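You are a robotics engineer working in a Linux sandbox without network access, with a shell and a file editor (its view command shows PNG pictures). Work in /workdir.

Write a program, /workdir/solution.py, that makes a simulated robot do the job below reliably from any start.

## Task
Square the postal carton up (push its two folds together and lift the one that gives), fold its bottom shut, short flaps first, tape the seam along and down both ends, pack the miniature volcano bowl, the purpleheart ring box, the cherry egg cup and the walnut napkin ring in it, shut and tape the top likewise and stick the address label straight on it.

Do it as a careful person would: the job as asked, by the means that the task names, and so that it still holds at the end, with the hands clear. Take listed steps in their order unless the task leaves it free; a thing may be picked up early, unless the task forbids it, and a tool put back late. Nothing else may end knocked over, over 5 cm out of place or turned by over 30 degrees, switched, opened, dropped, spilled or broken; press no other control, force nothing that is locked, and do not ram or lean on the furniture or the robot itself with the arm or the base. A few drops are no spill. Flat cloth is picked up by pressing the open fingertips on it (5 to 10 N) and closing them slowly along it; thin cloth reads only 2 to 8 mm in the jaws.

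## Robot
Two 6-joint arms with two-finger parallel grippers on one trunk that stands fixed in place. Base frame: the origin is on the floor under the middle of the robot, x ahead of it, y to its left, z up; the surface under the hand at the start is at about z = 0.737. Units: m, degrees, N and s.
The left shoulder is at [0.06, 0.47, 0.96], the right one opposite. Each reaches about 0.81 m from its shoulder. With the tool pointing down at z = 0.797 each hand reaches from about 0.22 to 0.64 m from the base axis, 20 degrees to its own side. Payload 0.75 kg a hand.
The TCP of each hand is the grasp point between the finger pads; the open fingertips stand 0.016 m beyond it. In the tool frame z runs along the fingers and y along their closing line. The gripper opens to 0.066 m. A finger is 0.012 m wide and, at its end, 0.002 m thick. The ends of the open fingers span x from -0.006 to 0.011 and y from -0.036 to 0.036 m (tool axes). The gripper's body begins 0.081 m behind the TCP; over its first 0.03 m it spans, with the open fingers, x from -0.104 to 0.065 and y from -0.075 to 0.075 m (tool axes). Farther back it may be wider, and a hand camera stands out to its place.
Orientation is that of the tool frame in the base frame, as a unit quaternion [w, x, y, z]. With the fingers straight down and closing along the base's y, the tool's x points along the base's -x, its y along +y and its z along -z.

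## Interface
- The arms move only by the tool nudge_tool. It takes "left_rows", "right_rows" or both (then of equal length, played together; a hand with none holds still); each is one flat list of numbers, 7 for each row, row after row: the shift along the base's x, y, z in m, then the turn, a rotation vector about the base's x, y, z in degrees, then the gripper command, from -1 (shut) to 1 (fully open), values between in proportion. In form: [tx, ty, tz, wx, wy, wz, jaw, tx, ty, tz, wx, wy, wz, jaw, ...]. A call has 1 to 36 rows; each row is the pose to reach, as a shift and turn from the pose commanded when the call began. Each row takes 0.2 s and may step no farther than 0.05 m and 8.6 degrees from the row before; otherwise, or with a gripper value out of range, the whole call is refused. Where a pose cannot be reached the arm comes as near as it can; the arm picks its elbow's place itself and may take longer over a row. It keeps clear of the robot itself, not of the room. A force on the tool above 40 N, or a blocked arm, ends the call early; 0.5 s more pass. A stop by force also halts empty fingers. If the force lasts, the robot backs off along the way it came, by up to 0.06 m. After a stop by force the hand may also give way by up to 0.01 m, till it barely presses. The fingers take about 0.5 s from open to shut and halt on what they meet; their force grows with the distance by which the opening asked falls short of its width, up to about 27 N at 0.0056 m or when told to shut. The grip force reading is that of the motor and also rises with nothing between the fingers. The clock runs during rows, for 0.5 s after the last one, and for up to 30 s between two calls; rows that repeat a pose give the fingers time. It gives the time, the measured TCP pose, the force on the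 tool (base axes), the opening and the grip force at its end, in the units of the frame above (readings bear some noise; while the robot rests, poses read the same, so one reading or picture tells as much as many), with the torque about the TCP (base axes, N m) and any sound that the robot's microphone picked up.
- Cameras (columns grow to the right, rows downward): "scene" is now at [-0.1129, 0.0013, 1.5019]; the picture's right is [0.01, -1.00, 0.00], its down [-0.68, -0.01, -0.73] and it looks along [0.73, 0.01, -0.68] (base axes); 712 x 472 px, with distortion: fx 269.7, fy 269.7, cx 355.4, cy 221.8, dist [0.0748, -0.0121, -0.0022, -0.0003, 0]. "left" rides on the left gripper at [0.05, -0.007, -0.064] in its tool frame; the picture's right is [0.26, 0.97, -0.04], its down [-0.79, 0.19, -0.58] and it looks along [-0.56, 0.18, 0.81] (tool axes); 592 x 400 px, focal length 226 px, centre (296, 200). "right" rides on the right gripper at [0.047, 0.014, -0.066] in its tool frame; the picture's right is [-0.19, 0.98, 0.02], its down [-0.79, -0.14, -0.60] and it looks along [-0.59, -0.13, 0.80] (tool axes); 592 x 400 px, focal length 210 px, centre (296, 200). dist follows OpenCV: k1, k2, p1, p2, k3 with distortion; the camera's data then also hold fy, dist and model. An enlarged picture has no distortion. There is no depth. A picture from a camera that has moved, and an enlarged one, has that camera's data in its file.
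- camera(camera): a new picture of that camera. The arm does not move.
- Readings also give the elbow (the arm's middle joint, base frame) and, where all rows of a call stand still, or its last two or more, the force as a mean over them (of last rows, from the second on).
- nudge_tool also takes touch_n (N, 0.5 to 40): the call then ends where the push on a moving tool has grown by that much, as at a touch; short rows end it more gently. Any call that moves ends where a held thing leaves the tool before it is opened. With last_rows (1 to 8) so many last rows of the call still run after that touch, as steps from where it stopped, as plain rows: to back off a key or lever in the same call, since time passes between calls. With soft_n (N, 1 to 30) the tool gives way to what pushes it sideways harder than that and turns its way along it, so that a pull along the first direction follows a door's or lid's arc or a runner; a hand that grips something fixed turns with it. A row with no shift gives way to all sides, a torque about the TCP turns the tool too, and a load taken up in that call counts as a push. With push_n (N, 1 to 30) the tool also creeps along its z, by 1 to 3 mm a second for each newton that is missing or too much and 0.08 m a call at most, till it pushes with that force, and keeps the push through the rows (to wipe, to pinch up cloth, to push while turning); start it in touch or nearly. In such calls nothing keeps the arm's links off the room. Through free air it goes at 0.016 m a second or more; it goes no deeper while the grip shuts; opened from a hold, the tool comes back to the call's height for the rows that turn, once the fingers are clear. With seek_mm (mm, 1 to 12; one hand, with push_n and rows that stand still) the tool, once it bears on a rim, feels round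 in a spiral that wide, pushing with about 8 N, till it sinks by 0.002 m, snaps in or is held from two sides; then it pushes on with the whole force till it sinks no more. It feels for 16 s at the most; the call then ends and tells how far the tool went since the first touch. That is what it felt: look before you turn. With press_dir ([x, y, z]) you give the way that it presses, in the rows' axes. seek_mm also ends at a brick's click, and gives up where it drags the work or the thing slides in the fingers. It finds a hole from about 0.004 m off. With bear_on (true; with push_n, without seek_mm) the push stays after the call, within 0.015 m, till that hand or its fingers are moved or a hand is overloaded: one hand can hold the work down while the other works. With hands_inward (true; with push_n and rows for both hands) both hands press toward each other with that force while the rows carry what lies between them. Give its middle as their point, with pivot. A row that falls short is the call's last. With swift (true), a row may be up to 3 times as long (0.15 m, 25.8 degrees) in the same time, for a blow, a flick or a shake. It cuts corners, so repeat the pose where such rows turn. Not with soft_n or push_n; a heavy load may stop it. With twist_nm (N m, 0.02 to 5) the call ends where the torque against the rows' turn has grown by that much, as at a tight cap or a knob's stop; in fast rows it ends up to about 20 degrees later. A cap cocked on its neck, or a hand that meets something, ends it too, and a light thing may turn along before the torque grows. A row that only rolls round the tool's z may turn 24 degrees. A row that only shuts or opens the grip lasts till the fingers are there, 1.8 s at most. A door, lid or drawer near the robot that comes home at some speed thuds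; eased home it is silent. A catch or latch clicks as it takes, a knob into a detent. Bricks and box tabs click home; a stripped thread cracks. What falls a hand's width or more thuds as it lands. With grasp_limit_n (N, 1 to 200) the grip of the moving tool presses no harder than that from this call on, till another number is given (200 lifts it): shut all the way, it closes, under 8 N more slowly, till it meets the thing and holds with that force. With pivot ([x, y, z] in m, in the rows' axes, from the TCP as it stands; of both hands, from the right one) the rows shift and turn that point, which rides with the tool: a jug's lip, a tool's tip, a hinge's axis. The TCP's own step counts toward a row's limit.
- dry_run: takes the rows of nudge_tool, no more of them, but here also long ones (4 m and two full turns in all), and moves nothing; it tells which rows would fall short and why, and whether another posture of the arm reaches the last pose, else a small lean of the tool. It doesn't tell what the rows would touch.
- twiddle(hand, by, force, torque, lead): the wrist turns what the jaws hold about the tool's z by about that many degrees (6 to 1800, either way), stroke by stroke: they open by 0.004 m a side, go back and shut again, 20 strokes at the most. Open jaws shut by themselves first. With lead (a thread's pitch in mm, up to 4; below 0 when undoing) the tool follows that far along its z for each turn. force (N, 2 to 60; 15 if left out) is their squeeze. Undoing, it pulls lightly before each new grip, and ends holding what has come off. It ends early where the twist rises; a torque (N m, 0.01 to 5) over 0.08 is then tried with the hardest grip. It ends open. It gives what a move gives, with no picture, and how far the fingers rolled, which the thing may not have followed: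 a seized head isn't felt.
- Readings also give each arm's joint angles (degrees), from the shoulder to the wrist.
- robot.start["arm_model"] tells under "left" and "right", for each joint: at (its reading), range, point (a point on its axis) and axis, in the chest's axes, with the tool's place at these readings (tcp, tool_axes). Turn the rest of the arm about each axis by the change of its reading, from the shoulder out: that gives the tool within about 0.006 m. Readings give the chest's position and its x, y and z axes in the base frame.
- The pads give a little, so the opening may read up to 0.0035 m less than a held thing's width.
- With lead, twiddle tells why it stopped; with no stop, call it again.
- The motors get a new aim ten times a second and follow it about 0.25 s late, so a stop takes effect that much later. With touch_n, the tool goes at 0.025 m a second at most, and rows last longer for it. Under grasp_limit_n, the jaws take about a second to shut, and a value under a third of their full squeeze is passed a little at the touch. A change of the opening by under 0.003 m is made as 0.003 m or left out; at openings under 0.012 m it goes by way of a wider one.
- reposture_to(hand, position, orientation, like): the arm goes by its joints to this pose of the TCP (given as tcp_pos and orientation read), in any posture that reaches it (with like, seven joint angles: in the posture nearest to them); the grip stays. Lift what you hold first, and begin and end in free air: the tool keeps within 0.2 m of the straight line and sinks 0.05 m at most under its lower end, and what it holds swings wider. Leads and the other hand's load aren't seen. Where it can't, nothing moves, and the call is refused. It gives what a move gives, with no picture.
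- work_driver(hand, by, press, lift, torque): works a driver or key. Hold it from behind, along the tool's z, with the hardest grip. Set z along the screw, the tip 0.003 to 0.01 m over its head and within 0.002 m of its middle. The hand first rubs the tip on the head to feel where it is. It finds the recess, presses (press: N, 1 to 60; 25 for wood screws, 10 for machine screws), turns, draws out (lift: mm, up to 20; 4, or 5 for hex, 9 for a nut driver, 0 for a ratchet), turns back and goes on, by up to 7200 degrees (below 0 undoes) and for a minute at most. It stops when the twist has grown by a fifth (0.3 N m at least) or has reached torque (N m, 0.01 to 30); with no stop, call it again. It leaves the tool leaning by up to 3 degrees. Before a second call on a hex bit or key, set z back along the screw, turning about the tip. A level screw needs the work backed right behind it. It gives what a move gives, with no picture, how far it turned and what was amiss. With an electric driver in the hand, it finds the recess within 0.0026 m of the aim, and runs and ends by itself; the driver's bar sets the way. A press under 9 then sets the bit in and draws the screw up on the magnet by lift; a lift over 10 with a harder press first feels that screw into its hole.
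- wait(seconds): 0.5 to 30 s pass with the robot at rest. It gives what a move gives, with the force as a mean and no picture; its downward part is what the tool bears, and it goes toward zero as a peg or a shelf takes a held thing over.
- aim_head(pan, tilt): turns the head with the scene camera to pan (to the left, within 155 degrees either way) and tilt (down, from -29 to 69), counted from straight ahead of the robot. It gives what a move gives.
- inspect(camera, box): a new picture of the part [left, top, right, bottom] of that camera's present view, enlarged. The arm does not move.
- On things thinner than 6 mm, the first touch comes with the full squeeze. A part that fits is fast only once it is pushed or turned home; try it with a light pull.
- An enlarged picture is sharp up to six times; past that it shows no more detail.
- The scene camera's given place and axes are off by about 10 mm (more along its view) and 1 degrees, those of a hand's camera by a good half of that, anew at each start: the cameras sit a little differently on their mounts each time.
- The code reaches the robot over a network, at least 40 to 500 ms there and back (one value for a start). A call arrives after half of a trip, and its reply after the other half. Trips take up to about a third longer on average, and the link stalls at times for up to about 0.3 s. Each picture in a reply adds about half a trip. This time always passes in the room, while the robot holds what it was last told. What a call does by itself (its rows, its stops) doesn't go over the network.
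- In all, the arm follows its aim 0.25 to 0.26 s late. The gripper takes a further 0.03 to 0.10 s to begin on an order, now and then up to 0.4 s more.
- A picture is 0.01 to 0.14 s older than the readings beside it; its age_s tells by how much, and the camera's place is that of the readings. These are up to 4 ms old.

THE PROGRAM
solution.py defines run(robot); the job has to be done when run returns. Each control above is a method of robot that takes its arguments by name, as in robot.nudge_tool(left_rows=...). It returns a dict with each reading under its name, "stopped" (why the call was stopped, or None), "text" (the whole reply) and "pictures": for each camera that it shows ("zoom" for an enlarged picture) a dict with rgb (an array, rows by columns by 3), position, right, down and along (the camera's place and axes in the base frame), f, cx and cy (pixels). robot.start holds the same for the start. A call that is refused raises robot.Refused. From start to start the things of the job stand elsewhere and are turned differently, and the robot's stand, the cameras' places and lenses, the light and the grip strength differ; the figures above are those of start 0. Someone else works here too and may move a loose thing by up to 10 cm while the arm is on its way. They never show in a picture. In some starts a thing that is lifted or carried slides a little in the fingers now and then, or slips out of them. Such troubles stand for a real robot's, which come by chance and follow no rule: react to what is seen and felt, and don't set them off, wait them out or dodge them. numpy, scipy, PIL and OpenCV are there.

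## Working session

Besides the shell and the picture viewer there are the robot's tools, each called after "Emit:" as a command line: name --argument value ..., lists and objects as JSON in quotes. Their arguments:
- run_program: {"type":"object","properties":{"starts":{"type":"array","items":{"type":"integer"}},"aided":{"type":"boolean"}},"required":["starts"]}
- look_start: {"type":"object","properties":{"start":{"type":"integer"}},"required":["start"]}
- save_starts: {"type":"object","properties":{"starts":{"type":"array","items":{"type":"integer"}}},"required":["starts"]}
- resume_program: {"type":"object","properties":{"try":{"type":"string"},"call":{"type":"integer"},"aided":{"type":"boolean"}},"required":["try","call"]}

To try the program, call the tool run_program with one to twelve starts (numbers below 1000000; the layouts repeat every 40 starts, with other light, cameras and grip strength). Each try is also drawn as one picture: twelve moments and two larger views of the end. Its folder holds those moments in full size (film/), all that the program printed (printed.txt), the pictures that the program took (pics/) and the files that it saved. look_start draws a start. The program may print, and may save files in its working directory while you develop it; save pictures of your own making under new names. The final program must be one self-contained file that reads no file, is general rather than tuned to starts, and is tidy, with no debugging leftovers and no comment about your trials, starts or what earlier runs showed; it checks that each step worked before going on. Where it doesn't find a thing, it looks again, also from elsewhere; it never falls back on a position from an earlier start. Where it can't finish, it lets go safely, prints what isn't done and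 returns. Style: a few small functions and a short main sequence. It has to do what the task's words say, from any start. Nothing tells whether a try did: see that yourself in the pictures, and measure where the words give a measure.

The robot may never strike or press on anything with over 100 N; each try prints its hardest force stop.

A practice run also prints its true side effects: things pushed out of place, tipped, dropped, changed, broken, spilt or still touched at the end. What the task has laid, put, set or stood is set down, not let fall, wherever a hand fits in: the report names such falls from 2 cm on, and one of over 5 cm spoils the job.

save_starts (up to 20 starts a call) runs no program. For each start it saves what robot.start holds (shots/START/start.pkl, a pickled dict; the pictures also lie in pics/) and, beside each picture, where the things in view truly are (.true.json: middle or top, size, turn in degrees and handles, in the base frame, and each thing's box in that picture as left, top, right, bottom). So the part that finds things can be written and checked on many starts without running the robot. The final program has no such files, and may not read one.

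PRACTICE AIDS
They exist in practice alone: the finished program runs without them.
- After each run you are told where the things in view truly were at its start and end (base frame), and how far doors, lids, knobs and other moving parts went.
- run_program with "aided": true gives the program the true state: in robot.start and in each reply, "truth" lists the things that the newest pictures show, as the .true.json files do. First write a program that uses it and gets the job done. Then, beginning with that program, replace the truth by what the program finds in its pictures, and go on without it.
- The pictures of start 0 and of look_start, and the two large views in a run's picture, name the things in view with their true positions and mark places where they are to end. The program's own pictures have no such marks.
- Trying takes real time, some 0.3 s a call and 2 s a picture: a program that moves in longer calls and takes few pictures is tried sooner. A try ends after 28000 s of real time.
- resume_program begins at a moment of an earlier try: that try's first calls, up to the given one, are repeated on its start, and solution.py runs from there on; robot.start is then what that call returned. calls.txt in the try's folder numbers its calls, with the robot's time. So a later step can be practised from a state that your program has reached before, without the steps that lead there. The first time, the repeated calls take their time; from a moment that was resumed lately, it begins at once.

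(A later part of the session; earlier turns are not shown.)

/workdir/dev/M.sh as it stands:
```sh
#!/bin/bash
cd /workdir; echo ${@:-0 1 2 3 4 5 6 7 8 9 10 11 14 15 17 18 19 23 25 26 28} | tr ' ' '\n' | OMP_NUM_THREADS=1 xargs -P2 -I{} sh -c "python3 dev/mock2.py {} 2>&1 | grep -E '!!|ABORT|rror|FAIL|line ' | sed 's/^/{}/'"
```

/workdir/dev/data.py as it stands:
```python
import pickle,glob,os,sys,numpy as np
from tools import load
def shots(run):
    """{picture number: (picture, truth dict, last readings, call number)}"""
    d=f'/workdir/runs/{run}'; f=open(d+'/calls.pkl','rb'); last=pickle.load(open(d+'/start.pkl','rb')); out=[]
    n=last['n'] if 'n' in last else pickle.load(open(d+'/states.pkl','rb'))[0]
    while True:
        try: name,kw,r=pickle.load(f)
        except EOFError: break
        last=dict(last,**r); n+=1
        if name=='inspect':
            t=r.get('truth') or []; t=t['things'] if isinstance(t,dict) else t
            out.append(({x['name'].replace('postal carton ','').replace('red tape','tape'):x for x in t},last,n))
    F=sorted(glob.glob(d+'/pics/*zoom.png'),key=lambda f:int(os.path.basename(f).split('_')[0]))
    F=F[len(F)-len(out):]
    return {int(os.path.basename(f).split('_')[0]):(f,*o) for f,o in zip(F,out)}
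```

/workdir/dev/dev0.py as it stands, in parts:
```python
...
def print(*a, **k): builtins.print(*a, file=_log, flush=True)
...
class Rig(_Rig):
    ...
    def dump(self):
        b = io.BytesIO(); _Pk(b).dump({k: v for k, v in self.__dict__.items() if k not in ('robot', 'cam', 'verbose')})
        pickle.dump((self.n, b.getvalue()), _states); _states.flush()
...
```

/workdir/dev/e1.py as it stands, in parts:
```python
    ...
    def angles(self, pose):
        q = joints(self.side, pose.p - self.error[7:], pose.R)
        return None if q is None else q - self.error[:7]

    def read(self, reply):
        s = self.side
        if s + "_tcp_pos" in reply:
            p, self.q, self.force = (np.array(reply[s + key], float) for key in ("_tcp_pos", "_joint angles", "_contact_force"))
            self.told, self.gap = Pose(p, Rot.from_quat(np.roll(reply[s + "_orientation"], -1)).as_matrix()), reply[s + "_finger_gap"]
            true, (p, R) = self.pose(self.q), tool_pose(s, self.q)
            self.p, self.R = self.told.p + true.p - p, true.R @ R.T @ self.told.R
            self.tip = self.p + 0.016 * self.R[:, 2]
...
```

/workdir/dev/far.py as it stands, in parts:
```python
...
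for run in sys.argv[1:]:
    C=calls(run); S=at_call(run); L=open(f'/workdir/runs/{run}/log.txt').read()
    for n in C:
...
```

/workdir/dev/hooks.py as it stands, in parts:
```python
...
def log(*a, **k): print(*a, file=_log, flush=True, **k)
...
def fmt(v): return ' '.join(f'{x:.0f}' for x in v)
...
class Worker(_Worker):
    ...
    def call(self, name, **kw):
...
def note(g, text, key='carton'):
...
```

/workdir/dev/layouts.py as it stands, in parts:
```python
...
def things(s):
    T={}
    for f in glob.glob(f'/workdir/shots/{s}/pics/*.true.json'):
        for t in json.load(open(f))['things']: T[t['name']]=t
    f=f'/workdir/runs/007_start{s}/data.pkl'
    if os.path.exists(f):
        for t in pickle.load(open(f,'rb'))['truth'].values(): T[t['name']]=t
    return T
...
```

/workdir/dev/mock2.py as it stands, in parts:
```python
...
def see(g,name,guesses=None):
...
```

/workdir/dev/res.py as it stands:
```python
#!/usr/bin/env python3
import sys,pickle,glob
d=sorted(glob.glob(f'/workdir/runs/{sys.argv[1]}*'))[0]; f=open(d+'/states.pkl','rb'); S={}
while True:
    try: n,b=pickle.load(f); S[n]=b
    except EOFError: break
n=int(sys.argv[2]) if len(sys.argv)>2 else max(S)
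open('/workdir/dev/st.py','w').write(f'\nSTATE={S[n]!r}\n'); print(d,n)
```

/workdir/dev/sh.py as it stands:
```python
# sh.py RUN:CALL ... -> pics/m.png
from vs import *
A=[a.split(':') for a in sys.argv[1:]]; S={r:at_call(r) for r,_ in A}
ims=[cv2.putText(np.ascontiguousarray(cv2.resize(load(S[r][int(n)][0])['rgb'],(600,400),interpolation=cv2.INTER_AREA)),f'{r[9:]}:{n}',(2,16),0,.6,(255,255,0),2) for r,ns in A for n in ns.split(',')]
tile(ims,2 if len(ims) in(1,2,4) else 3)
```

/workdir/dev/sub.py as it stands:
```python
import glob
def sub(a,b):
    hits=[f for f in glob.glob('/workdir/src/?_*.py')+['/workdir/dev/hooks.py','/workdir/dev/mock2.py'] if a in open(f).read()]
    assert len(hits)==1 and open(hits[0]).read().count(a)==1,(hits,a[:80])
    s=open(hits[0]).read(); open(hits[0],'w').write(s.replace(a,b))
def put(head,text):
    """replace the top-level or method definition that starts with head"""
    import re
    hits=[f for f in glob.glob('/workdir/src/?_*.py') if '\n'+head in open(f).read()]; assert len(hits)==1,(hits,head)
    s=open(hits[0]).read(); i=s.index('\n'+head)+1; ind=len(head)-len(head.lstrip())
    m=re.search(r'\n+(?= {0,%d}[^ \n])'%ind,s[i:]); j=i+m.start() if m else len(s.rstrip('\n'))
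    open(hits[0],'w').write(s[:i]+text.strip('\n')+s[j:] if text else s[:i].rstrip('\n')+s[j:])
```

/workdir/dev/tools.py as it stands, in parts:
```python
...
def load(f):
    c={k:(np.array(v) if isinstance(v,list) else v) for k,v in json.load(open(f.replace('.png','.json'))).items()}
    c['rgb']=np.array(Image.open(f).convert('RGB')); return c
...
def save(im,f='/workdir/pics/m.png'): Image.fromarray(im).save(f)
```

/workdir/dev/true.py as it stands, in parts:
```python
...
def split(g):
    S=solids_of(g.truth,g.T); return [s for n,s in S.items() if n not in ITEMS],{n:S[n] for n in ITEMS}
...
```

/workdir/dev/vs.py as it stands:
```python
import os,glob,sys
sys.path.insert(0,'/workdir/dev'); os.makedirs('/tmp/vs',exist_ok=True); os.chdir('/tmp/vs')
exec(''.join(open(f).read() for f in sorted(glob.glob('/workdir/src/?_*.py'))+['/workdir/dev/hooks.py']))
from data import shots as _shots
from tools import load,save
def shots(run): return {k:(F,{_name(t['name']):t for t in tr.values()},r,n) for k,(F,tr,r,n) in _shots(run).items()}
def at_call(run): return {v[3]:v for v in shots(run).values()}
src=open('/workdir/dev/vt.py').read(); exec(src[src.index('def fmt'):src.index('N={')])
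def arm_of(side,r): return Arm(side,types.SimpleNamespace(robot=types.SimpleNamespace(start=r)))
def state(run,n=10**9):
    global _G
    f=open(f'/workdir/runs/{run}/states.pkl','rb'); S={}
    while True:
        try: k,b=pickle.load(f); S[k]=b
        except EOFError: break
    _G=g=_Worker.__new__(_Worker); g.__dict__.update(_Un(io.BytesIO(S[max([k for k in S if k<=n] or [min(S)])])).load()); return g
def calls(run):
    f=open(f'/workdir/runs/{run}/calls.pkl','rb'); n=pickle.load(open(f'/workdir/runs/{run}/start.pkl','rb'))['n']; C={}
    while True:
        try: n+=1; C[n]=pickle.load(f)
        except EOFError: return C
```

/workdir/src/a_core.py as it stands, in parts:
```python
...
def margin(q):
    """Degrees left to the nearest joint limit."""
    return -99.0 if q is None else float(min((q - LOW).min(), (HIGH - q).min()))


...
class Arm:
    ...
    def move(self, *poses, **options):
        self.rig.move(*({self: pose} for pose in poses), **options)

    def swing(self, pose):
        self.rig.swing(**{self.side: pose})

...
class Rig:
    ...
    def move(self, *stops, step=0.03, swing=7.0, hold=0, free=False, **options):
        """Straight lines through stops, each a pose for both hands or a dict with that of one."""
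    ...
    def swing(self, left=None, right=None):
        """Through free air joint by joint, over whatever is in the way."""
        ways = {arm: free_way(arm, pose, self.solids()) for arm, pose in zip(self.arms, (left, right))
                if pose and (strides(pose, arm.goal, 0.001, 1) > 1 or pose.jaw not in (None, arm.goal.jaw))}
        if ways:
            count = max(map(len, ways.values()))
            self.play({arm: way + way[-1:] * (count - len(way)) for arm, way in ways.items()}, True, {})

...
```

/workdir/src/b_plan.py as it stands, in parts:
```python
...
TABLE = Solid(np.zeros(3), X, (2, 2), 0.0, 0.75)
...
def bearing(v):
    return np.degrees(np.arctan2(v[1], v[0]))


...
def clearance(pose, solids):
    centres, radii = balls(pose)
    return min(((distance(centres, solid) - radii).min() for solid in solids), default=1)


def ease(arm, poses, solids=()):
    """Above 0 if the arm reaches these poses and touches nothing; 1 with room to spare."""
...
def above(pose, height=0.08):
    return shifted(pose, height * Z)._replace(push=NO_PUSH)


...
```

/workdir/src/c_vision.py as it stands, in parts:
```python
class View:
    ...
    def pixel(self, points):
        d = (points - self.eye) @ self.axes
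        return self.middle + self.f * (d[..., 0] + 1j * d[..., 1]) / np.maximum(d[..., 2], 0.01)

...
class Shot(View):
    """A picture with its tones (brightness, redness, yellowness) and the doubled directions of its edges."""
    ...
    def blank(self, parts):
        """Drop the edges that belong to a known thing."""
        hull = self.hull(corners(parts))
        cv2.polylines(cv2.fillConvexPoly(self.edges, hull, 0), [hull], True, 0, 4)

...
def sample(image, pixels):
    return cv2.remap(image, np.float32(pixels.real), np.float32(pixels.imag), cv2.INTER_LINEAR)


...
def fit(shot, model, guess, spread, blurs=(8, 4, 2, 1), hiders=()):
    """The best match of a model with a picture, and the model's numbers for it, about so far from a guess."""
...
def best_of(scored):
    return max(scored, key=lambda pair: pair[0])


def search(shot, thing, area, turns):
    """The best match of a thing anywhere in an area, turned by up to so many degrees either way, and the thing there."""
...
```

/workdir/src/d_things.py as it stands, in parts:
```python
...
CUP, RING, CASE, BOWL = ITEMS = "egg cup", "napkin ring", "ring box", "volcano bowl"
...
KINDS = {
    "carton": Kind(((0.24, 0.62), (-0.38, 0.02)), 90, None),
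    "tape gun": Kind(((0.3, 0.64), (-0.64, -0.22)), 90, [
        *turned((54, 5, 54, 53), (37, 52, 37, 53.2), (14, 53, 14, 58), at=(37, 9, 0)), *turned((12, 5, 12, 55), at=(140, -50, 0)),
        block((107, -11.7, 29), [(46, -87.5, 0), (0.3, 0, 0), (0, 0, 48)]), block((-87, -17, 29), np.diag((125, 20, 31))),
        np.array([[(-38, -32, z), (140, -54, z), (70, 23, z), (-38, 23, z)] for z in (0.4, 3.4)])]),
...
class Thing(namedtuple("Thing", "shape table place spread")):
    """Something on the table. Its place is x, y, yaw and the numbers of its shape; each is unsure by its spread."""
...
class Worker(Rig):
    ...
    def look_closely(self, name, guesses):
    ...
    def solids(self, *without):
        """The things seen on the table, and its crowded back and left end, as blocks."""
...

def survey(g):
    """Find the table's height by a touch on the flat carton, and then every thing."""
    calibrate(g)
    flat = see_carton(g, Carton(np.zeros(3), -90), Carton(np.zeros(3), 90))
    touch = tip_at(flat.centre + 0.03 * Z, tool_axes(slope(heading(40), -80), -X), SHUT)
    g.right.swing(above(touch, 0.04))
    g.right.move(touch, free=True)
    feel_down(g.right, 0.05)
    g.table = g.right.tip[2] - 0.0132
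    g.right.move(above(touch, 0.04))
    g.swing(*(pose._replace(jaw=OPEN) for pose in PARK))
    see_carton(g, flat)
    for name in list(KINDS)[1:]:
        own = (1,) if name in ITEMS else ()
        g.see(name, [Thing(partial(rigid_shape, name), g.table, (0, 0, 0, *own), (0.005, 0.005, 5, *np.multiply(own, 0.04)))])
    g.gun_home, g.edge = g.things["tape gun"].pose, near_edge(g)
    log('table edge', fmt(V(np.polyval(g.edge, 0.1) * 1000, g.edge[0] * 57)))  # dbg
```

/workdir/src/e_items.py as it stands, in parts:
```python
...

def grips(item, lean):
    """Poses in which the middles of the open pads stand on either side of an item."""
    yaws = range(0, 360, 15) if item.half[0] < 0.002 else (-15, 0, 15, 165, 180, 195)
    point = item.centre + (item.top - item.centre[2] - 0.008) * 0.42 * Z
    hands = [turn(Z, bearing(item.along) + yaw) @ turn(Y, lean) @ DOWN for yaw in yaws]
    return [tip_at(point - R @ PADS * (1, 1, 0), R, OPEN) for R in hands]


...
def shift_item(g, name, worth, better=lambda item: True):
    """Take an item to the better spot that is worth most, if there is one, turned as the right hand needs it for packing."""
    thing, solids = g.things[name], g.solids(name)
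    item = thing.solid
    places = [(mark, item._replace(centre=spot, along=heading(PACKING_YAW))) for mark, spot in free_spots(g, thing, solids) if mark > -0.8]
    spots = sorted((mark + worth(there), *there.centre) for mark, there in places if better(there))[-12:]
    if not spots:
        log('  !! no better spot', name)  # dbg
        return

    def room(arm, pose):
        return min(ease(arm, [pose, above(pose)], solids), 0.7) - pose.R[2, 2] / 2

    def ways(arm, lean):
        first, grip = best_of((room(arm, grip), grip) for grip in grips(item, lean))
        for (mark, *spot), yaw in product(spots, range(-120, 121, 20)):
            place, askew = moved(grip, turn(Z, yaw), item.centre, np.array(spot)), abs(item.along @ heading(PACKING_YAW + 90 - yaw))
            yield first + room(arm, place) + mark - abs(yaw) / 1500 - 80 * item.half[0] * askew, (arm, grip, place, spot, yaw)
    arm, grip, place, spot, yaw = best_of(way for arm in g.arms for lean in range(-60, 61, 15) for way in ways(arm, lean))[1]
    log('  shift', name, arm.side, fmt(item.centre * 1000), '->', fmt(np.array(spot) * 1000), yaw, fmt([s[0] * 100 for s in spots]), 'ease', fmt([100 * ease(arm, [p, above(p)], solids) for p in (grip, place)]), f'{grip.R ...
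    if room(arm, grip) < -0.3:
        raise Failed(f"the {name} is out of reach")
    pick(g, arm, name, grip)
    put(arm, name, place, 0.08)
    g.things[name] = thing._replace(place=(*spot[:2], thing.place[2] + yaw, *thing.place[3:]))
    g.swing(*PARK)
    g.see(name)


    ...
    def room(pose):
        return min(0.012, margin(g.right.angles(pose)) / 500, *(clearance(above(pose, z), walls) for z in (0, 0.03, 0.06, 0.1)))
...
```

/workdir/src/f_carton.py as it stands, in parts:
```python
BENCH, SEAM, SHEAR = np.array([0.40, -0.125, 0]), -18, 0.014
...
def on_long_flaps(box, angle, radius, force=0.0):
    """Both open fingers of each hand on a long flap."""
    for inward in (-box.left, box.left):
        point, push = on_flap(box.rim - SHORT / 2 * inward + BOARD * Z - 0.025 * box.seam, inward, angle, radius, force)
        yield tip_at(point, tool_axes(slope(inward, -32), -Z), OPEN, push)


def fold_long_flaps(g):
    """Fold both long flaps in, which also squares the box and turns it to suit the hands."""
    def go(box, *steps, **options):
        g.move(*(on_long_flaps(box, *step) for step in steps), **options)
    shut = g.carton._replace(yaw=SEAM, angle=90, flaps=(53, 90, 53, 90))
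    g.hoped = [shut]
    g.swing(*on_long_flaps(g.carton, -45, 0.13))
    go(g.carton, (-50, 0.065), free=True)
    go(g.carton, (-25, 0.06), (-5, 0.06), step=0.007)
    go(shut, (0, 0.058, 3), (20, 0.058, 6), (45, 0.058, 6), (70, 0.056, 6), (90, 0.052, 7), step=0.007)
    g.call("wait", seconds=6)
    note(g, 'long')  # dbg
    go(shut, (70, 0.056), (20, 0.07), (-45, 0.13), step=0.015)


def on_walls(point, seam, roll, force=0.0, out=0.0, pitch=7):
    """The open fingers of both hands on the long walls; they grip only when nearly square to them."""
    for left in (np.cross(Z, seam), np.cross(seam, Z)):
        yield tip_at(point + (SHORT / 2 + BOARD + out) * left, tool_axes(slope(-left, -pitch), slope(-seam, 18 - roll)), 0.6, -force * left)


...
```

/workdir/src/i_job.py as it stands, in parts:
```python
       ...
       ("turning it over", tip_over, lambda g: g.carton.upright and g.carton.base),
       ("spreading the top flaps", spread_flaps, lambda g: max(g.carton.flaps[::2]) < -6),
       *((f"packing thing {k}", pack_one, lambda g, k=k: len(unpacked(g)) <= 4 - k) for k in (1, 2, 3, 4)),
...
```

```bash
cd /workdir/dev && cat > ident.py <<'E'
from vs import *
import re
out=[]
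for d in sorted(glob.glob('/workdir/runs/08[3-9]_start*')):
    run=d.split('/')[-1]
    try: L=open(d+'/log.txt').read()
    except: continue
    if 'calib' not in L or '== 0' not in L: continue
    L=L[:L.index('== 0')]
    try: g=state(run,0)
    except Exception as e: print(run,e); continue
    S=at_call(run); row=[]
    for m in re.finditer(r'(\d+) (egg cup|napkin ring|ring box|volcano bowl) ([\d.]+) (-?\d+) (-?\d+)',L):
        n=int(m[1]); xy=np.array([int(m[4]),int(m[5])])/1000
        F,tr,r,_=S[n]; shot=Shot(load(F),g.head.error)
        alltr={}
        for v in S.values():
            if v[3]<=n: alltr.update(v[1])
        true=min((k for k in ITEMS if k in alltr),key=lambda k:norm(np.array(alltr[k]['centre'][:2])-xy))
        fits=[fit(shot,Thing(partial(rigid_shape,k),g.table,0,0).model,(*xy,0,1),(.006,.006,5,.04)) for k in ITEMS[:3]]
        c=shot.pixel(np.array([*xy,g.table+.015])+np.random.default_rng(0).uniform(-.011,.011,(20,20,3)))
        t=np.median(sample(shot.tone,c).reshape(-1,3),0); bg=np.median(shot.tone.reshape(-1,3),0)
        out.append((run,n,m[2],true,[f[0] for f in fits],[f[1][3] for f in fits],t,bg))
        if true!=BOWL: row.append(f"{true[:3]}{'' if true==m[2] else '!!'} {fmt([100*f[0] for f in fits])} ({fmt(100*t)})")
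    print(run[:3],run[9:],' | '.join(sorted(row)))
pickle.dump(out,open('/workdir/dev/ident.pkl','wb'))
E
OMP_NUM_THREADS=1 timeout 550 python ident.py
```

```text
083 0 
083 1 
083 14 nap 44 80 63 (408 21 28)
083 15 egg 79 54 49 (403 37 46) | nap 46 75 56 (370 19 34) | rin 49 49 79 (427 58 5)
083 2 egg 71 42 52 (404 41 37) | nap 41 68 53 (381 19 33) | rin 34 39 61 (429 44 -6)
083 23 
083 28 nap 46 82 65 (377 32 30) | rin 39 46 80 (407 62 0)
083 5 
086 10 rin 50 44 71 (424 40 -14)
086 13 rin 45 57 86 (433 41 -13)
086 25 nap 44 79 63 (381 21 30)
086 26 egg 83 53 56 (387 41 46) | nap 51 82 64 (365 13 34)
086 28 nap 48 82 65 (379 32 30) | rin 43 46 80 (407 62 1)
086 4 egg 78 46 54 (408 37 40) | nap 55 80 64 (394 10 16) | rin 46 50 78 (417 43 -16)
086 6 egg 79 55 60 (420 41 46)
086 7 egg 79 46 50 (411 52 46) | rin 44 49 76 (431 51 -1)
086 8 egg 80 50 56 (400 50 57) | nap 40 68 53 (390 18 16) | rin 34 37 65 (422 52 -2)
087 10 rin 50 44 71 (423 40 -14)
087 13 rin 45 57 85 (433 41 -13)
087 15 egg 78 55 48 (404 37 46) | nap 46 75 55 (369 19 35) | rin 49 48 80 (427 57 5)
087 25 nap 46 79 63 (382 21 30) | rin 46 48 77 (425 50 2)
087 26 
087 28 nap 48 83 65 (378 33 30) | rin 42 46 79 (407 62 1)
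087 4 egg 78 46 51 (408 37 40) | nap 55 80 64 (399 11 15) | rin 46 50 78 (416 43 -16)
087 6 egg 79 56 61 (421 42 46) | nap 50 81 65 (396 18 33)
087 7 
087 8 egg 80 49 58 (399 50 57) | nap 41 67 52 (391 18 16) | rin 33 37 64 (421 52 -2)
088 10 rin 49 43 71 (423 40 -14)
088 15 egg 78 55 48 (404 37 47) | nap 46 75 56 (368 19 34) | rin 50 49 80 (427 57 5)
088 25 nap 45 79 63 (382 21 30) | rin 46 48 78 (425 50 2)
088 26 nap 51 82 64 (365 12 34)
088 4 egg 78 45 53 (407 37 39) | nap 54 80 64 (399 11 16) | rin 46 50 78 (417 43 -16)
088 6 egg 80 55 60 (421 42 46) | nap 49 81 65 (396 18 33)
088 7 egg 78 47 50 (410 52 45) | rin 45 49 76 (431 51 -1)
088 8 egg 79 48 56 (400 50 56) | nap 41 67 52 (391 18 16) | rin 34 38 64 (421 52 -2)
089 10 rin 49 44 73 (423 40 -14)
089 11 egg 65 36 44 (411 34 35) | nap!! 38 60 45 (394 16 29) | rin!! 38 42 65 (430 38 -5)
089 12 egg 78 39 47 (427 42 70) | nap 39 70 43 (390 12 33) | rin 47 46 73 (446 48 -1)
089 16 nap 47 79 59 (377 12 30)
089 2 egg 71 39 52 (404 41 38) | nap 41 69 53 (380 19 33)
089 26 
089 28 nap 47 83 65 (377 32 30) | rin 42 47 81 (407 62 1)
089 7 egg 79 46 47 (412 51 46) | rin 45 49 75 (430 51 -1)
```

```bash
cd /workdir/dev && grep -n "def seen" -A14 hooks.py | cut -c1-200; grep -E "egg cup|napkin|ring box" ../runs/089_start26/log.txt | head -8; cat > t15.py <<'E'
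from vs import *
run='089_start11'; g=state(run,0); S=at_call(run)
F,tr,r,n=S[113]; shot=Shot(load(F),g.head.error); shot.blank(g.things[CUP].parts)
th=Thing(partial(rigid_shape,RING),g.table,(0,0,0,1),(.005,.005,5,.04))
_fit=fit
def fit(*a,**k):
    r=_fit(*a,**k); print(fmt(np.array(a[2])*1000),round(r[0],2),fmt(r[1]*1000)); return r
print(search(shot,th,KINDS[RING].area,0)[0], shot.size, shot.f)
print(fit(shot,th.model,(.461,.089,0,1),th.spread,(2,1)))
save(shot.rgb,'m')
E
OMP_NUM_THREADS=1 python t15.py
```

```text
54:def seen(g, name, thing, match):
55-    s = f'  {g.n} {name} {match:.2f} {fmt(V(*thing.place[:2]) * 1000)} {fmt(thing.place[2:3] if name != "carton" else thing.place[2:])}'
56-    if name == 'carton':
57-        tc = true_carton(g)
58-        if tc: s += f" | e {fmt((thing.place[:2] - tc[0][:2]) * 1000) if tc[0] is not None else '?'} yaw {tc[1]['yaw']:.0f} tilt {tc[1]['tilt']} a {tc[2]:.0f} {tc[3]}"
59-    else:
60-        t = g.truth.get('label' if 'label' in name else name)
61-        if t and t['n'] == g.n: s += f" | e {fmt((V(*thing.place[:2]) - t['centre'][:2]) * 1000)} yaw {t.get('yaw', 0):.0f}" + (f" TILT {t['tilt']}" if t.get('tilt') else '')
62-        if name in ITEMS and match > .45 and (not t or t['n'] != g.n or norm(V(*thing.place[:2]) - t['centre'][:2]) < .004): return
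63-    log(s)
64-def note(g, text, key='carton'):
65-    if not NOTES: return log(f'  {g.n} {text}')
66-    P = {'carton': V(.41, -.13, .84), 'label': g.left.tip}.get(key)
67-    if P is None: P = min((a.tip for a in g.arms), key=lambda p: p[2])
68-    g.look(P, .22 if key in ('carton', 'tape gun') else .12); s = ''
  search egg cup 0.00 0.00
  search napkin ring 0.00 0.00
  search ring box 0.00 0.00
  shift egg cup left 304 30 745 -> 290 160 745 0 -24 -24 -23 -23 -23 -22 -22 -21 -21 -20 -19 -18 ease 100 100 -1.00
  search egg cup 0.31 0.83
  pack napkin ring 31 42 -0 -254
  in napkin ring 9 1000 -54
  search napkin ring 0.40 0.82
0.509884 [712 475] 801.7
461 89 0 1000 0.5 465 90 2529 938
(np.float32(0.49631578), array([0.4645, 0.0896, 2.5286, 0.9376]))Traceback (most recent call last):
    format = EXTENSION[ext]
             ~~~~~~~~~^^^^^
KeyError: ''

The above exception was the direct cause of the following exception:

Traceback (most recent call last):
  File "/workdir/dev/t15.py", line 10, in <module>
    save(shot.rgb,'m')
    ~~~~^^^^^^^^^^^^^^
  File "/workdir/dev/tools.py", line 29, in save
    def save(im,f='/workdir/pics/m.png'): Image.fromarray(im).save(f)
                                          ~~~~~~~~~~~~~~~~~~~~~~~~^^^
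ValueError: unknown file extension: 
```

```bash
cd /workdir/dev && cat > ed.py <<'E'
from sub import *
sub('''    for name in list(KINDS)[1:]:
        own = (1,) if name in ITEMS else ()
        g.see(name, [Thing(partial(rigid_shape, name), g.table, (0, 0, 0, *own), (0.005, 0.005, 5, *np.multiply(own, 0.04)))])
''','''    while missing := [name for name in KINDS if name not in g.things]:
        find_one(g, missing)
''')
sub('''def survey(g):''','''def find_one(g, names):
    """Search for the first of some things. Items look alike from afar, so a close look tells which one it has found."""
    def guess(name, place):
        own = (1,) if name in ITEMS else ()
        return [Thing(partial(rigid_shape, name), g.table, (*place[:3], *own), (0.005, 0.005, 5, *np.multiply(own, 0.04)))]
    place = g.see(names[0], guess(names[0], (0, 0, 0))).place
    if names[0] in ITEMS and names[1:]:
        del g.things[names[0]], g.matches[names[0]]
        match, thing, name = best_of((*g.look_closely(name, guess(name, place)), name) for name in names)
        g.things[name], g.matches[name] = thing, match


def survey(g):''')
sub('''lambda g: max(g.carton.flaps[::2]) < -6)''','''lambda g: max(g.carton.flaps[::2]) < 15 * g.attempt - 6)''')
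put('def fold_long_flaps(','''def fold_long_flaps(g):
    """Fold both long flaps in, which also squares the box and turns it to suit the hands.

    Where one is in already, its hand holds the box and the short flaps down by it while the other folds."""
    def go(arms, box, *steps, **options):
        g.move(*({arm: pose for arm, pose in zip(g.arms, on_long_flaps(box, *step)) if arm in arms} for step in steps), **options)
    holding = [arm for arm, fold in zip(g.arms, g.carton.flaps[::2]) if fold > 35][:1]
    folding = [arm for arm in g.arms if arm not in holding]
    shut = g.carton._replace(yaw=SEAM, angle=90, flaps=(53, 90, 53, 90))
    g.hoped = [shut]
    g.swing(*on_long_flaps(g.carton, -45, 0.13))
    go(g.arms, g.carton, (-50, 0.065), free=True)
    if holding:
        go(holding, g.carton, (25, 0.06), (55, 0.058, 2), (75, 0.056, 6), (90, 0.052, 11), step=0.01)
    go(folding, g.carton, (-25, 0.06), (-5, 0.06), step=0.007)
    go(folding, shut, (0, 0.058, 3), (20, 0.058, 6), (45, 0.058, 6), (70, 0.056, 6), (90, 0.052, 7), step=0.007)
    g.call("wait", seconds=6)
    note(g, 'long')  # dbg
    go(g.arms, shut, (70, 0.056), (20, 0.07), (-45, 0.13), step=0.015)
''')
E
python ed.py; cat > t16.py <<'E'
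from vs import *
g=state('089_start28',465); item=g.things[CASE].solid; solids=g.solids(CASE)
print(fmt(item.centre*1000), {k:fmt(np.array(v.place[:3])*(1000,1000,1)) for k,v in g.things.items()})
R=[]
for arm in g.arms:
  for lean in range(-75,76,15):
    for p in grips(item,lean):
        q=arm.angles(p)
        if margin(q)<0 or margin(arm.angles(above(p)))<0: continue
        c=[clearance(p,[s]) for s in solids]; k=int(np.argmin(c))
        R.append((round(ease(arm,[p,above(p)],solids),2),arm.side,lean,round(bearing(p.R[:,2])),fmt(q),round(c[k]*1000),fmt(solids[k].centre*1000),round(1000*clearance(p,[TABLE._replace(top=g.table)]))))
for r in sorted(R)[-8:]: print(r)
E
OMP_NUM_THREADS=1 python t16.py; python sh.py 089_start28:475,480 >/dev/null
```

```text
646 94 742 {'carton': '401 -117 -20', 'tape gun': '479 -369 40', 'label feeder': '559 234 -22', 'screw rack': '422 386 -3', 'ring box': '646 94 -16'}
(np.float64(-0.95), 'left', 45, -31, '33 61 0 59 -6 16 -171', -14, '587 223 742', 8)
(np.float64(-0.93), 'left', 45, -16, '36 62 0 56 -38 25 -127', -14, '587 223 742', 8)
(np.float64(-0.84), 'left', -45, -46, '29 63 0 55 33 23 -42', -13, '587 223 742', 8)
(np.float64(-0.67), 'left', -45, -31, '33 61 0 57 -5 17 8', -10, '587 223 742', 8)
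(np.float64(-0.45), 'left', -60, -1, '42 68 0 54 -81 37 105', -7, '587 223 742', 2)
(np.float64(-0.37), 'left', 60, -1, '42 67 0 55 -82 37 -74', -6, '587 223 742', -22)
(np.float64(-0.32), 'left', -45, -1, '40 69 0 42 -43 41 68', -5, '587 223 742', 8)
(np.float64(-0.22), 'left', 45, -1, '40 68 0 45 -44 41 -111', -3, '587 223 742', 8)
```

View /workdir/pics/m.png

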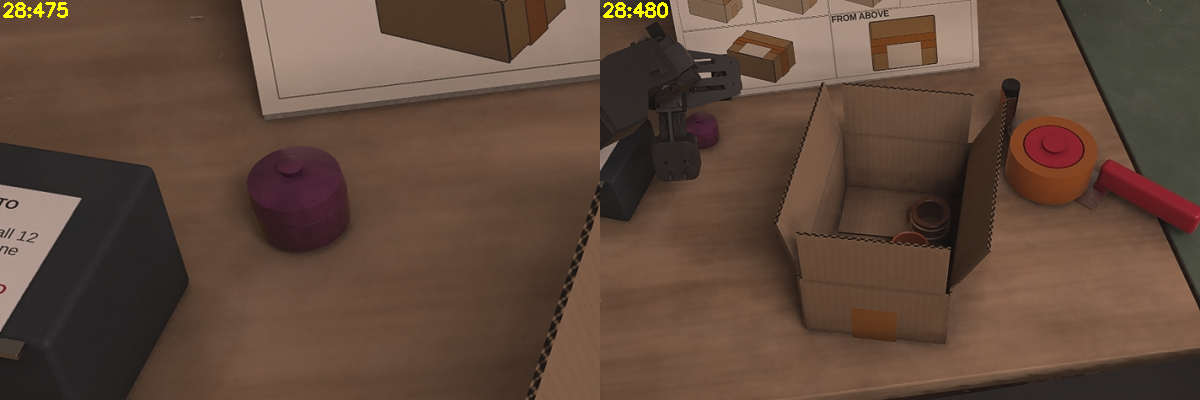

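```bash
cd /workdir/dev && cat > ed.py <<'E'
from sub import *
sub('''        first, grip = best_of((room(arm, grip), grip) for grip in grips(item, lean))
''','''        first, grip = best_of((room(arm, grip) - higher, grip) for higher in (0, 0.25) for grip in grips(item, lean, 0.42 + higher))
''')
sub('def grips(item, lean):','def grips(item, lean, height=0.42):')
sub('- 0.008) * 0.42 * Z','- 0.008) * height * Z')
E
python ed.py; cd /workdir; dev/M.sh 11 28 15 13 2>&1 | tail -12; cat dev/b.sh
```

```text
11  File "/workdir/solution.py", line 759, in find_one
11KeyError: 'egg cup'
28ABORT ck (most recent call last):
28  File "/workdir/solution.py", line 1723, in run
28  File "/workdir/solution.py", line 777, in survey
28  File "/workdir/solution.py", line 759, in find_one
28KeyError: 'egg cup'
15ABORT ck (most recent call last):
15  File "/workdir/solution.py", line 1723, in run
15  File "/workdir/solution.py", line 777, in survey
15  File "/workdir/solution.py", line 759, in find_one
15KeyError: 'egg cup'
#!/bin/bash
# usage: b.sh [STOP] [RUN CALL]   (dev build)   |  b.sh final
cd /workdir
if [ "$1" == final ]; then cat src/?_*.py | grep -v '# dbg$' > solution.py
else cat src/?_*.py dev/hooks.py > solution.py; echo "STOP = ${1:-99}" >> solution.py
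 [ -n "$2" ] && { dev/res.py $2 $3; cat dev/st.py >> solution.py; }
fi
python3 -m py_compile solution.py
```

```bash
cd /workdir/dev && grep -n "def see\|look_closely\|def find\|survey" mock2.py hooks.py | head; grep -n "def see" -A22 mock2.py | cut -c1-170; sed -n 1,53p hooks.py | cut -c1-200; sed -n '68,200p' hooks.py | cut -c1-200
```

```text
mock2.py:31:def see(g,name,guesses=None):
mock2.py:40:Worker.see=see; Worker.look_closely=lambda g,name,G:(1,G[0]); NOTES=False
hooks.py:54:def seen(g, name, thing, match):
hooks.py:100:            survey(g); g.k = 0
31:def see(g,name,guesses=None):
32-    g.table=T['postal carton']['foot_top_z'][0]; G=guesses or [g.things[name]]
33-    t=G[-2] if len(G)==5 else G[-1] if len(G)==3 else G[0]
34-    if name not in g.things:
35-        r=T[{'carton':'postal carton','label feeder':'label'}.get(name,name)]; c=V(*r['centre']); yaw=r.get('yaw',0)+90*(name=='label feeder')
36-        if name=='carton': c=c+.075*heading(yaw)
37-        if name=='screw rack': yaw+=90
38-        t=t._replace(place=(*c[:2],yaw,*t.place[3:]),table=g.table)
39-    g.things[name]=t; return t
40-Worker.see=see; Worker.look_closely=lambda g,name,G:(1,G[0]); NOTES=False
41-calibrate=lambda g:0; near_edge=lambda g:(.08,.28) if s in("6","10") else (0,.27 if s in("0","4","20","21","23") else .24)
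42-fit=lambda shot,model,guess,*a,**k:(1,np.array(guess,float)); covered=lambda *a:True; seen=lambda *a:0
43-if len(sys.argv)>2: STOP=int(sys.argv[2])
44-run(Mock()); os.system(f"echo '#' {s}; grep -E '!!|FAILED|Error|ABORT|line |  (shift|place|in|label yaw|stand) ' log.txt | cut -c1-150 | uniq | head -40")

import io, json, pickle, traceback, types, time
_calls = open('calls.pkl', 'wb'); _log = open('log.txt', 'w'); _states = open('states.pkl', 'wb')
np.set_printoptions(precision=4, suppress=True, linewidth=200)
STATE = None; STOP = 99; MAXTRY = 9; NOTES = True
def log(*a, **k): print(*a, file=_log, flush=True, **k)
def V(*a): return np.array(a, float)
def fmt(v): return ' '.join(f'{x:.0f}' for x in v)
class _Pk(pickle.Pickler):
    def persistent_id(self, o):
        if isinstance(o, Rig): return '_G'
        return o.__name__ if isinstance(o, (type, types.FunctionType)) and globals().get(o.__name__) is o else None
class _Un(pickle.Unpickler):
    def persistent_load(self, k): return globals()[k]
def _name(n):
    for k in (*ITEMS, 'tape gun'):
        if n.endswith(k) and 'goal' not in n: return k
    return n.replace('postal carton ', '').replace('address ', '')
_Worker = Worker
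class Worker(_Worker):
    def __init__(self, robot):
        globals()['_G'] = self; self.truth = {}; self.n = 0; self.clock = 0
        if STATE: self.robot = robot; self.__dict__.update(_Un(io.BytesIO(STATE)).load())
        else: self.robot = robot; self.take(robot.start); super().__init__(robot)
        pickle.dump(dict({k: v for k, v in robot.start.items() if k != 'pictures'}, n=self.n if STATE else 0), open('start.pkl', 'wb'))
    def take(self, r):
        tr = r.get("truth") or []
        for t in (tr['things'] if isinstance(tr, dict) else tr): t['n'] = self.n; self.truth[_name(t['name'])] = t
    def call(self, name, **kw):
        self.n += 1
        try: r = super().call(name, **kw)
        except self.robot.Refused as e: log('  ! refused', self.n, name, str(e)[:150]); pickle.dump(('refused', kw, {}), _calls); raise
        self.take(r); self.clock = r.get('clock', self.clock)
        pickle.dump((name, kw, {k: v for k, v in r.items() if k != 'pictures'}), _calls); _calls.flush()
        if name not in ('inspect', 'camera'):
            extra = [l.split('; the commanded')[0][:130] for l in r['text'].split('\n') if l and not l.startswith(('left_', 'right_', 'left joints', 'right joints', 'chest', 'head', 'clock', 'stops so
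            for l in extra: log(f'<{l[7:]}>', end=' ') if l.startswith('heard') else log('  !', self.n, l)
        return r
    def play(self, poses, free, options):
        for a in poses:
            q = a.q; worst = 99; sing = 99
            for P in poses[a]:
                q2 = a.angles(P); worst = min(worst, margin(q2)); q = q if q2 is None else q2; sing = min(sing, abs(q[5]))
            if worst < 1 or sing < 8: log('  !! limit', self.n + 1, a.side, round(worst), 'sing', round(sing), fmt(q), where())
        return super().play(poses, free, options)
def where():
    return '/'.join(f'{f.name}:{f.lineno}' for f in traceback.extract_stack() if f.name not in ('<module>', 'run', 'until', 'move', 'swing', 'play', 'where', 'go', 'approach', 'nudge_tool', 'call'))[-
def true_carton(g):
    T = {k: t for k, t in g.truth.items() if t['n'] == g.n}
    if 'postal carton' not in T: return None
    t = T['postal carton']; W = [T[k] for k in ('left wall', 'right wall', 'back wall') if k in T]
    c = (V(*t['centre']) + V(*T['back wall']['centre'])) / 2 if 'back wall' in T else None
    return c, t, (180 - W[0]['now'] if 'back' in W[0]['name'] else W[0]['now']) if W else -1, ' '.join(sorted(''.join(w[0] for w in k.split()[:2][::-1]) + f"{v['now']:.0f}" for k, v in T.items() if k.
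    g.look(P, .22 if key in ('carton', 'tape gun') else .12); s = ''
    if key == 'carton':
        tc = true_carton(g)
        if tc: s = f"{fmt(V(*tc[1]['centre']) * 1000)} yaw {tc[1]['yaw']:.0f} tilt {tc[1]['tilt']} a {tc[2]:.0f} {tc[3]}"
    elif key in g.truth and g.truth[key]['n'] == g.n:
        t = g.truth[key]; s = f"{fmt(V(*t['centre']) * 1000)} yaw {t.get('yaw', 0):.0f} tilt {t.get('tilt')} z {fmt((V(*t['foot_top_z']) - g.table) * 1000)} tip {fmt((P - g.table * Z) * 1000)}"
    log(f'  {g.n} {text}:', s, *(f"| {a.side[0]} {fmt((a.p - a.goal.p) * 1000)} F {fmt(a.force)} g {a.gap * 1000:.0f}" for a, p in zip(g.arms, PARK) if norm(a.p - p.p) > .05))
def gun_true(g, guess):
    t = g.truth['tape gun']; c = V(*t['centre']); h = V(*t['handles'][0]) - c
    def res(w):
        R = Rot.from_rotvec(w).as_matrix() @ guess
        return np.r_[(R @ V(-.093, -.018, 0) - h) / .0006, (np.degrees(np.arccos(np.clip(R[2, 2], -1, 1))) - t['tilt']) / .4, (np.abs(R[2]) @ V(.307, .125, .058) - np.diff(t['foot_top_z'])) / .001, np
    return c, Rot.from_rotvec(min((least_squares(res, g.right.R[:,1]*k + 1e-3) for k in (-.7,0,.7)),key=lambda r:r.cost).x).as_matrix() @ guess
def note_gun(t, match, first):
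    g = t.g; gun = t.gun(t.error); r = gun.p + gun.R @ ROLLER; B = axes(-g.carton.seam); s = f'  {g.n} {match:.2f}'
    if first: s += f' held {fmt((r - t.arm.p) @ t.arm.R * 1000)} rot {fmt(t.error[3:])}'
    if g.truth.get('tape gun', {}).get('n') == g.n:
        c, G = gun_true(g, g.right.R @ HELD.R); true = c + G @ (ROLLER - .029 * Z); tc = true_carton(g); s += f' e {fmt((r - true) @ B * 1000)}'
        F = [v['centre'] for k, v in g.truth.items() if k.endswith('flap') and k.split()[0] in ('front', 'back') and v['centre'][2] > g.carton.lid[2] - .02 and v['n'] == g.n]
        if len(F) == 2 and not first:
            lid = np.mean(F, 0) + .002 * Z; Bt = axes(-heading((tc[1]['yaw'] + 90) % 180 - 90)) if tc else B
            s += f' box {fmt((g.carton.lid - lid) @ B * 1000)} TRUE {fmt((true - lid) @ Bt * 1000)}'
    log(s, end='\n' if first else ' ')
def begin(g, step):
    log(f'== {g.k} {step.__name__} #{g.attempt} call {g.n} t {g.clock:.0f} cpu {time.process_time():.0f}')
    if g.attempt >= MAXTRY and step is tape: raise RuntimeError('maxtry')
    b = io.BytesIO(); _Pk(b).dump({k: v for k, v in g.__dict__.items() if k not in ('robot', 'truth')})
    pickle.dump((g.n, b.getvalue()), _states); _states.flush()
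def run(robot):
    g = Worker(robot)
    try:
        if not STATE:
            survey(g); g.k = 0
            if 'postal carton' in g.truth: log('table e', round(1000 * (g.table - g.truth['postal carton']['foot_top_z'][0]), 1))
        for g.k in range(g.k, min(STOP, len(JOB))): until(g, *JOB[g.k][1:])
        g.k += 1; begin(g, run); log('DONE')
    except Exception:
        log('ABORT', traceback.format_exc()[-350:]); let_go(g)
```

```bash
cd /workdir/dev && sed -i 's/^    g.things\[name\]=t; return t/    g.things[name]=t; g.matches[name]=1; return t/' mock2.py && grep -n "g.matches" mock2.py; grep -n "def find_one" -A12 ../src/d_things.py | head -16; grep -n "higher" ../src/e_items.py; cd /workdir; dev/M.sh 11 28 15 13 2>&1 | tail -12
```

```text
39:    g.things[name]=t; g.matches[name]=1; return t
246:def find_one(g, names):
247-    """Search for the first of some things. Items look alike from afar, so a close look tells which one it has found."""
248-    def guess(name, place):
249-        own = (1,) if name in ITEMS else ()
250-        return [Thing(partial(rigid_shape, name), g.table, (*place[:3], *own), (0.005, 0.005, 5, *np.multiply(own, 0.04)))]
251-    place = g.see(names[0], guess(names[0], (0, 0, 0))).place
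252-    if names[0] in ITEMS and names[1:]:
253-        del g.things[names[0]], g.matches[names[0]]
254-        match, thing, name = best_of((*g.look_closely(name, guess(name, place)), name) for name in names)
255-        g.things[name], g.matches[name] = thing, match
256-
257-
258-def survey(g):
70:        first, grip = best_of((room(arm, grip) - higher, grip) for higher in (0, 0.25) for grip in grips(item, lean, 0.42 + higher))
28  !! tight swing left 16
28  !! limit 262 left 0 sing 42 43 70 0 50 -77 42 -78 pack_one:915/shift_item:857/pick:802
28  !! near left label feeder 1 pack_one:915/shift_item:857/pick:802
28  !! limit 263 left 0 sing 42 43 70 0 50 -77 42 -78 pack_one:915/shift_item:857/pick:806
28  !! tight swing left 13
15  !! near left label feeder -1 square_up:1062/slide:955
15  !! near left label feeder -3 tip_over:1198/carry_box:1166
15  !! near left screw rack 0 tip_over:1198/carry_box:1168
15  !! near left screw rack 3 pack_one:915/shift_item:857/pick:802
```

```bash
cd /workdir/dev && cat > ed.py <<'E'
from sub import *
sub('for lean in range(-60, 61, 15)','for lean in range(-60, 46, 15)')
E
python ed.py; cd /workdir; dev/M.sh 2>&1 | tail -30; cat dev/M.sh; grep -h "shift ring box" /tmp/mock*28*/log.txt 2>/dev/null | tail -2
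```

```text
5  !! near right tape gun 3 square_up:1064/push_folds:986
5  !! near right tape gun 2 are_up:1064/push_folds:991/feel_down:364
5  !! near right tape gun 1 are_up:1064/push_folds:991/feel_down:364
5  !! near right tape gun 1 square_up:1064/push_folds:993
10  !! near right ring box 3 pack_one:911/put_in:892/pick:802
15  !! near left label feeder -1 square_up:1062/slide:955
15  !! near left label feeder -3 tip_over:1198/carry_box:1166
15  !! near left screw rack 0 tip_over:1198/carry_box:1168
15  !! near left screw rack 3 pack_one:915/shift_item:857/pick:802
26  !! near left label feeder -6 9/make_room:1050/shift_item:857/pick:802
28  !! near left label feeder 3 pack_one:915/shift_item:857/pick:801
28  !! near left label feeder -3 pack_one:915/shift_item:857/pick:802
28  !! near left label feeder -3 pack_one:915/shift_item:857/pick:806
28  !! near left label feeder -3 pack_one:915/shift_item:857/pick:809
#!/bin/bash
cd /workdir; echo ${@:-0 1 2 3 4 5 6 7 8 9 10 11 14 15 17 18 19 23 25 26 28} | tr ' ' '\n' | OMP_NUM_THREADS=1 xargs -P2 -I{} sh -c "python3 dev/mock2.py {} 2>&1 | grep -E '!!|ABORT|rror|FAIL|line ' | sed 's/^/{}/'"
```

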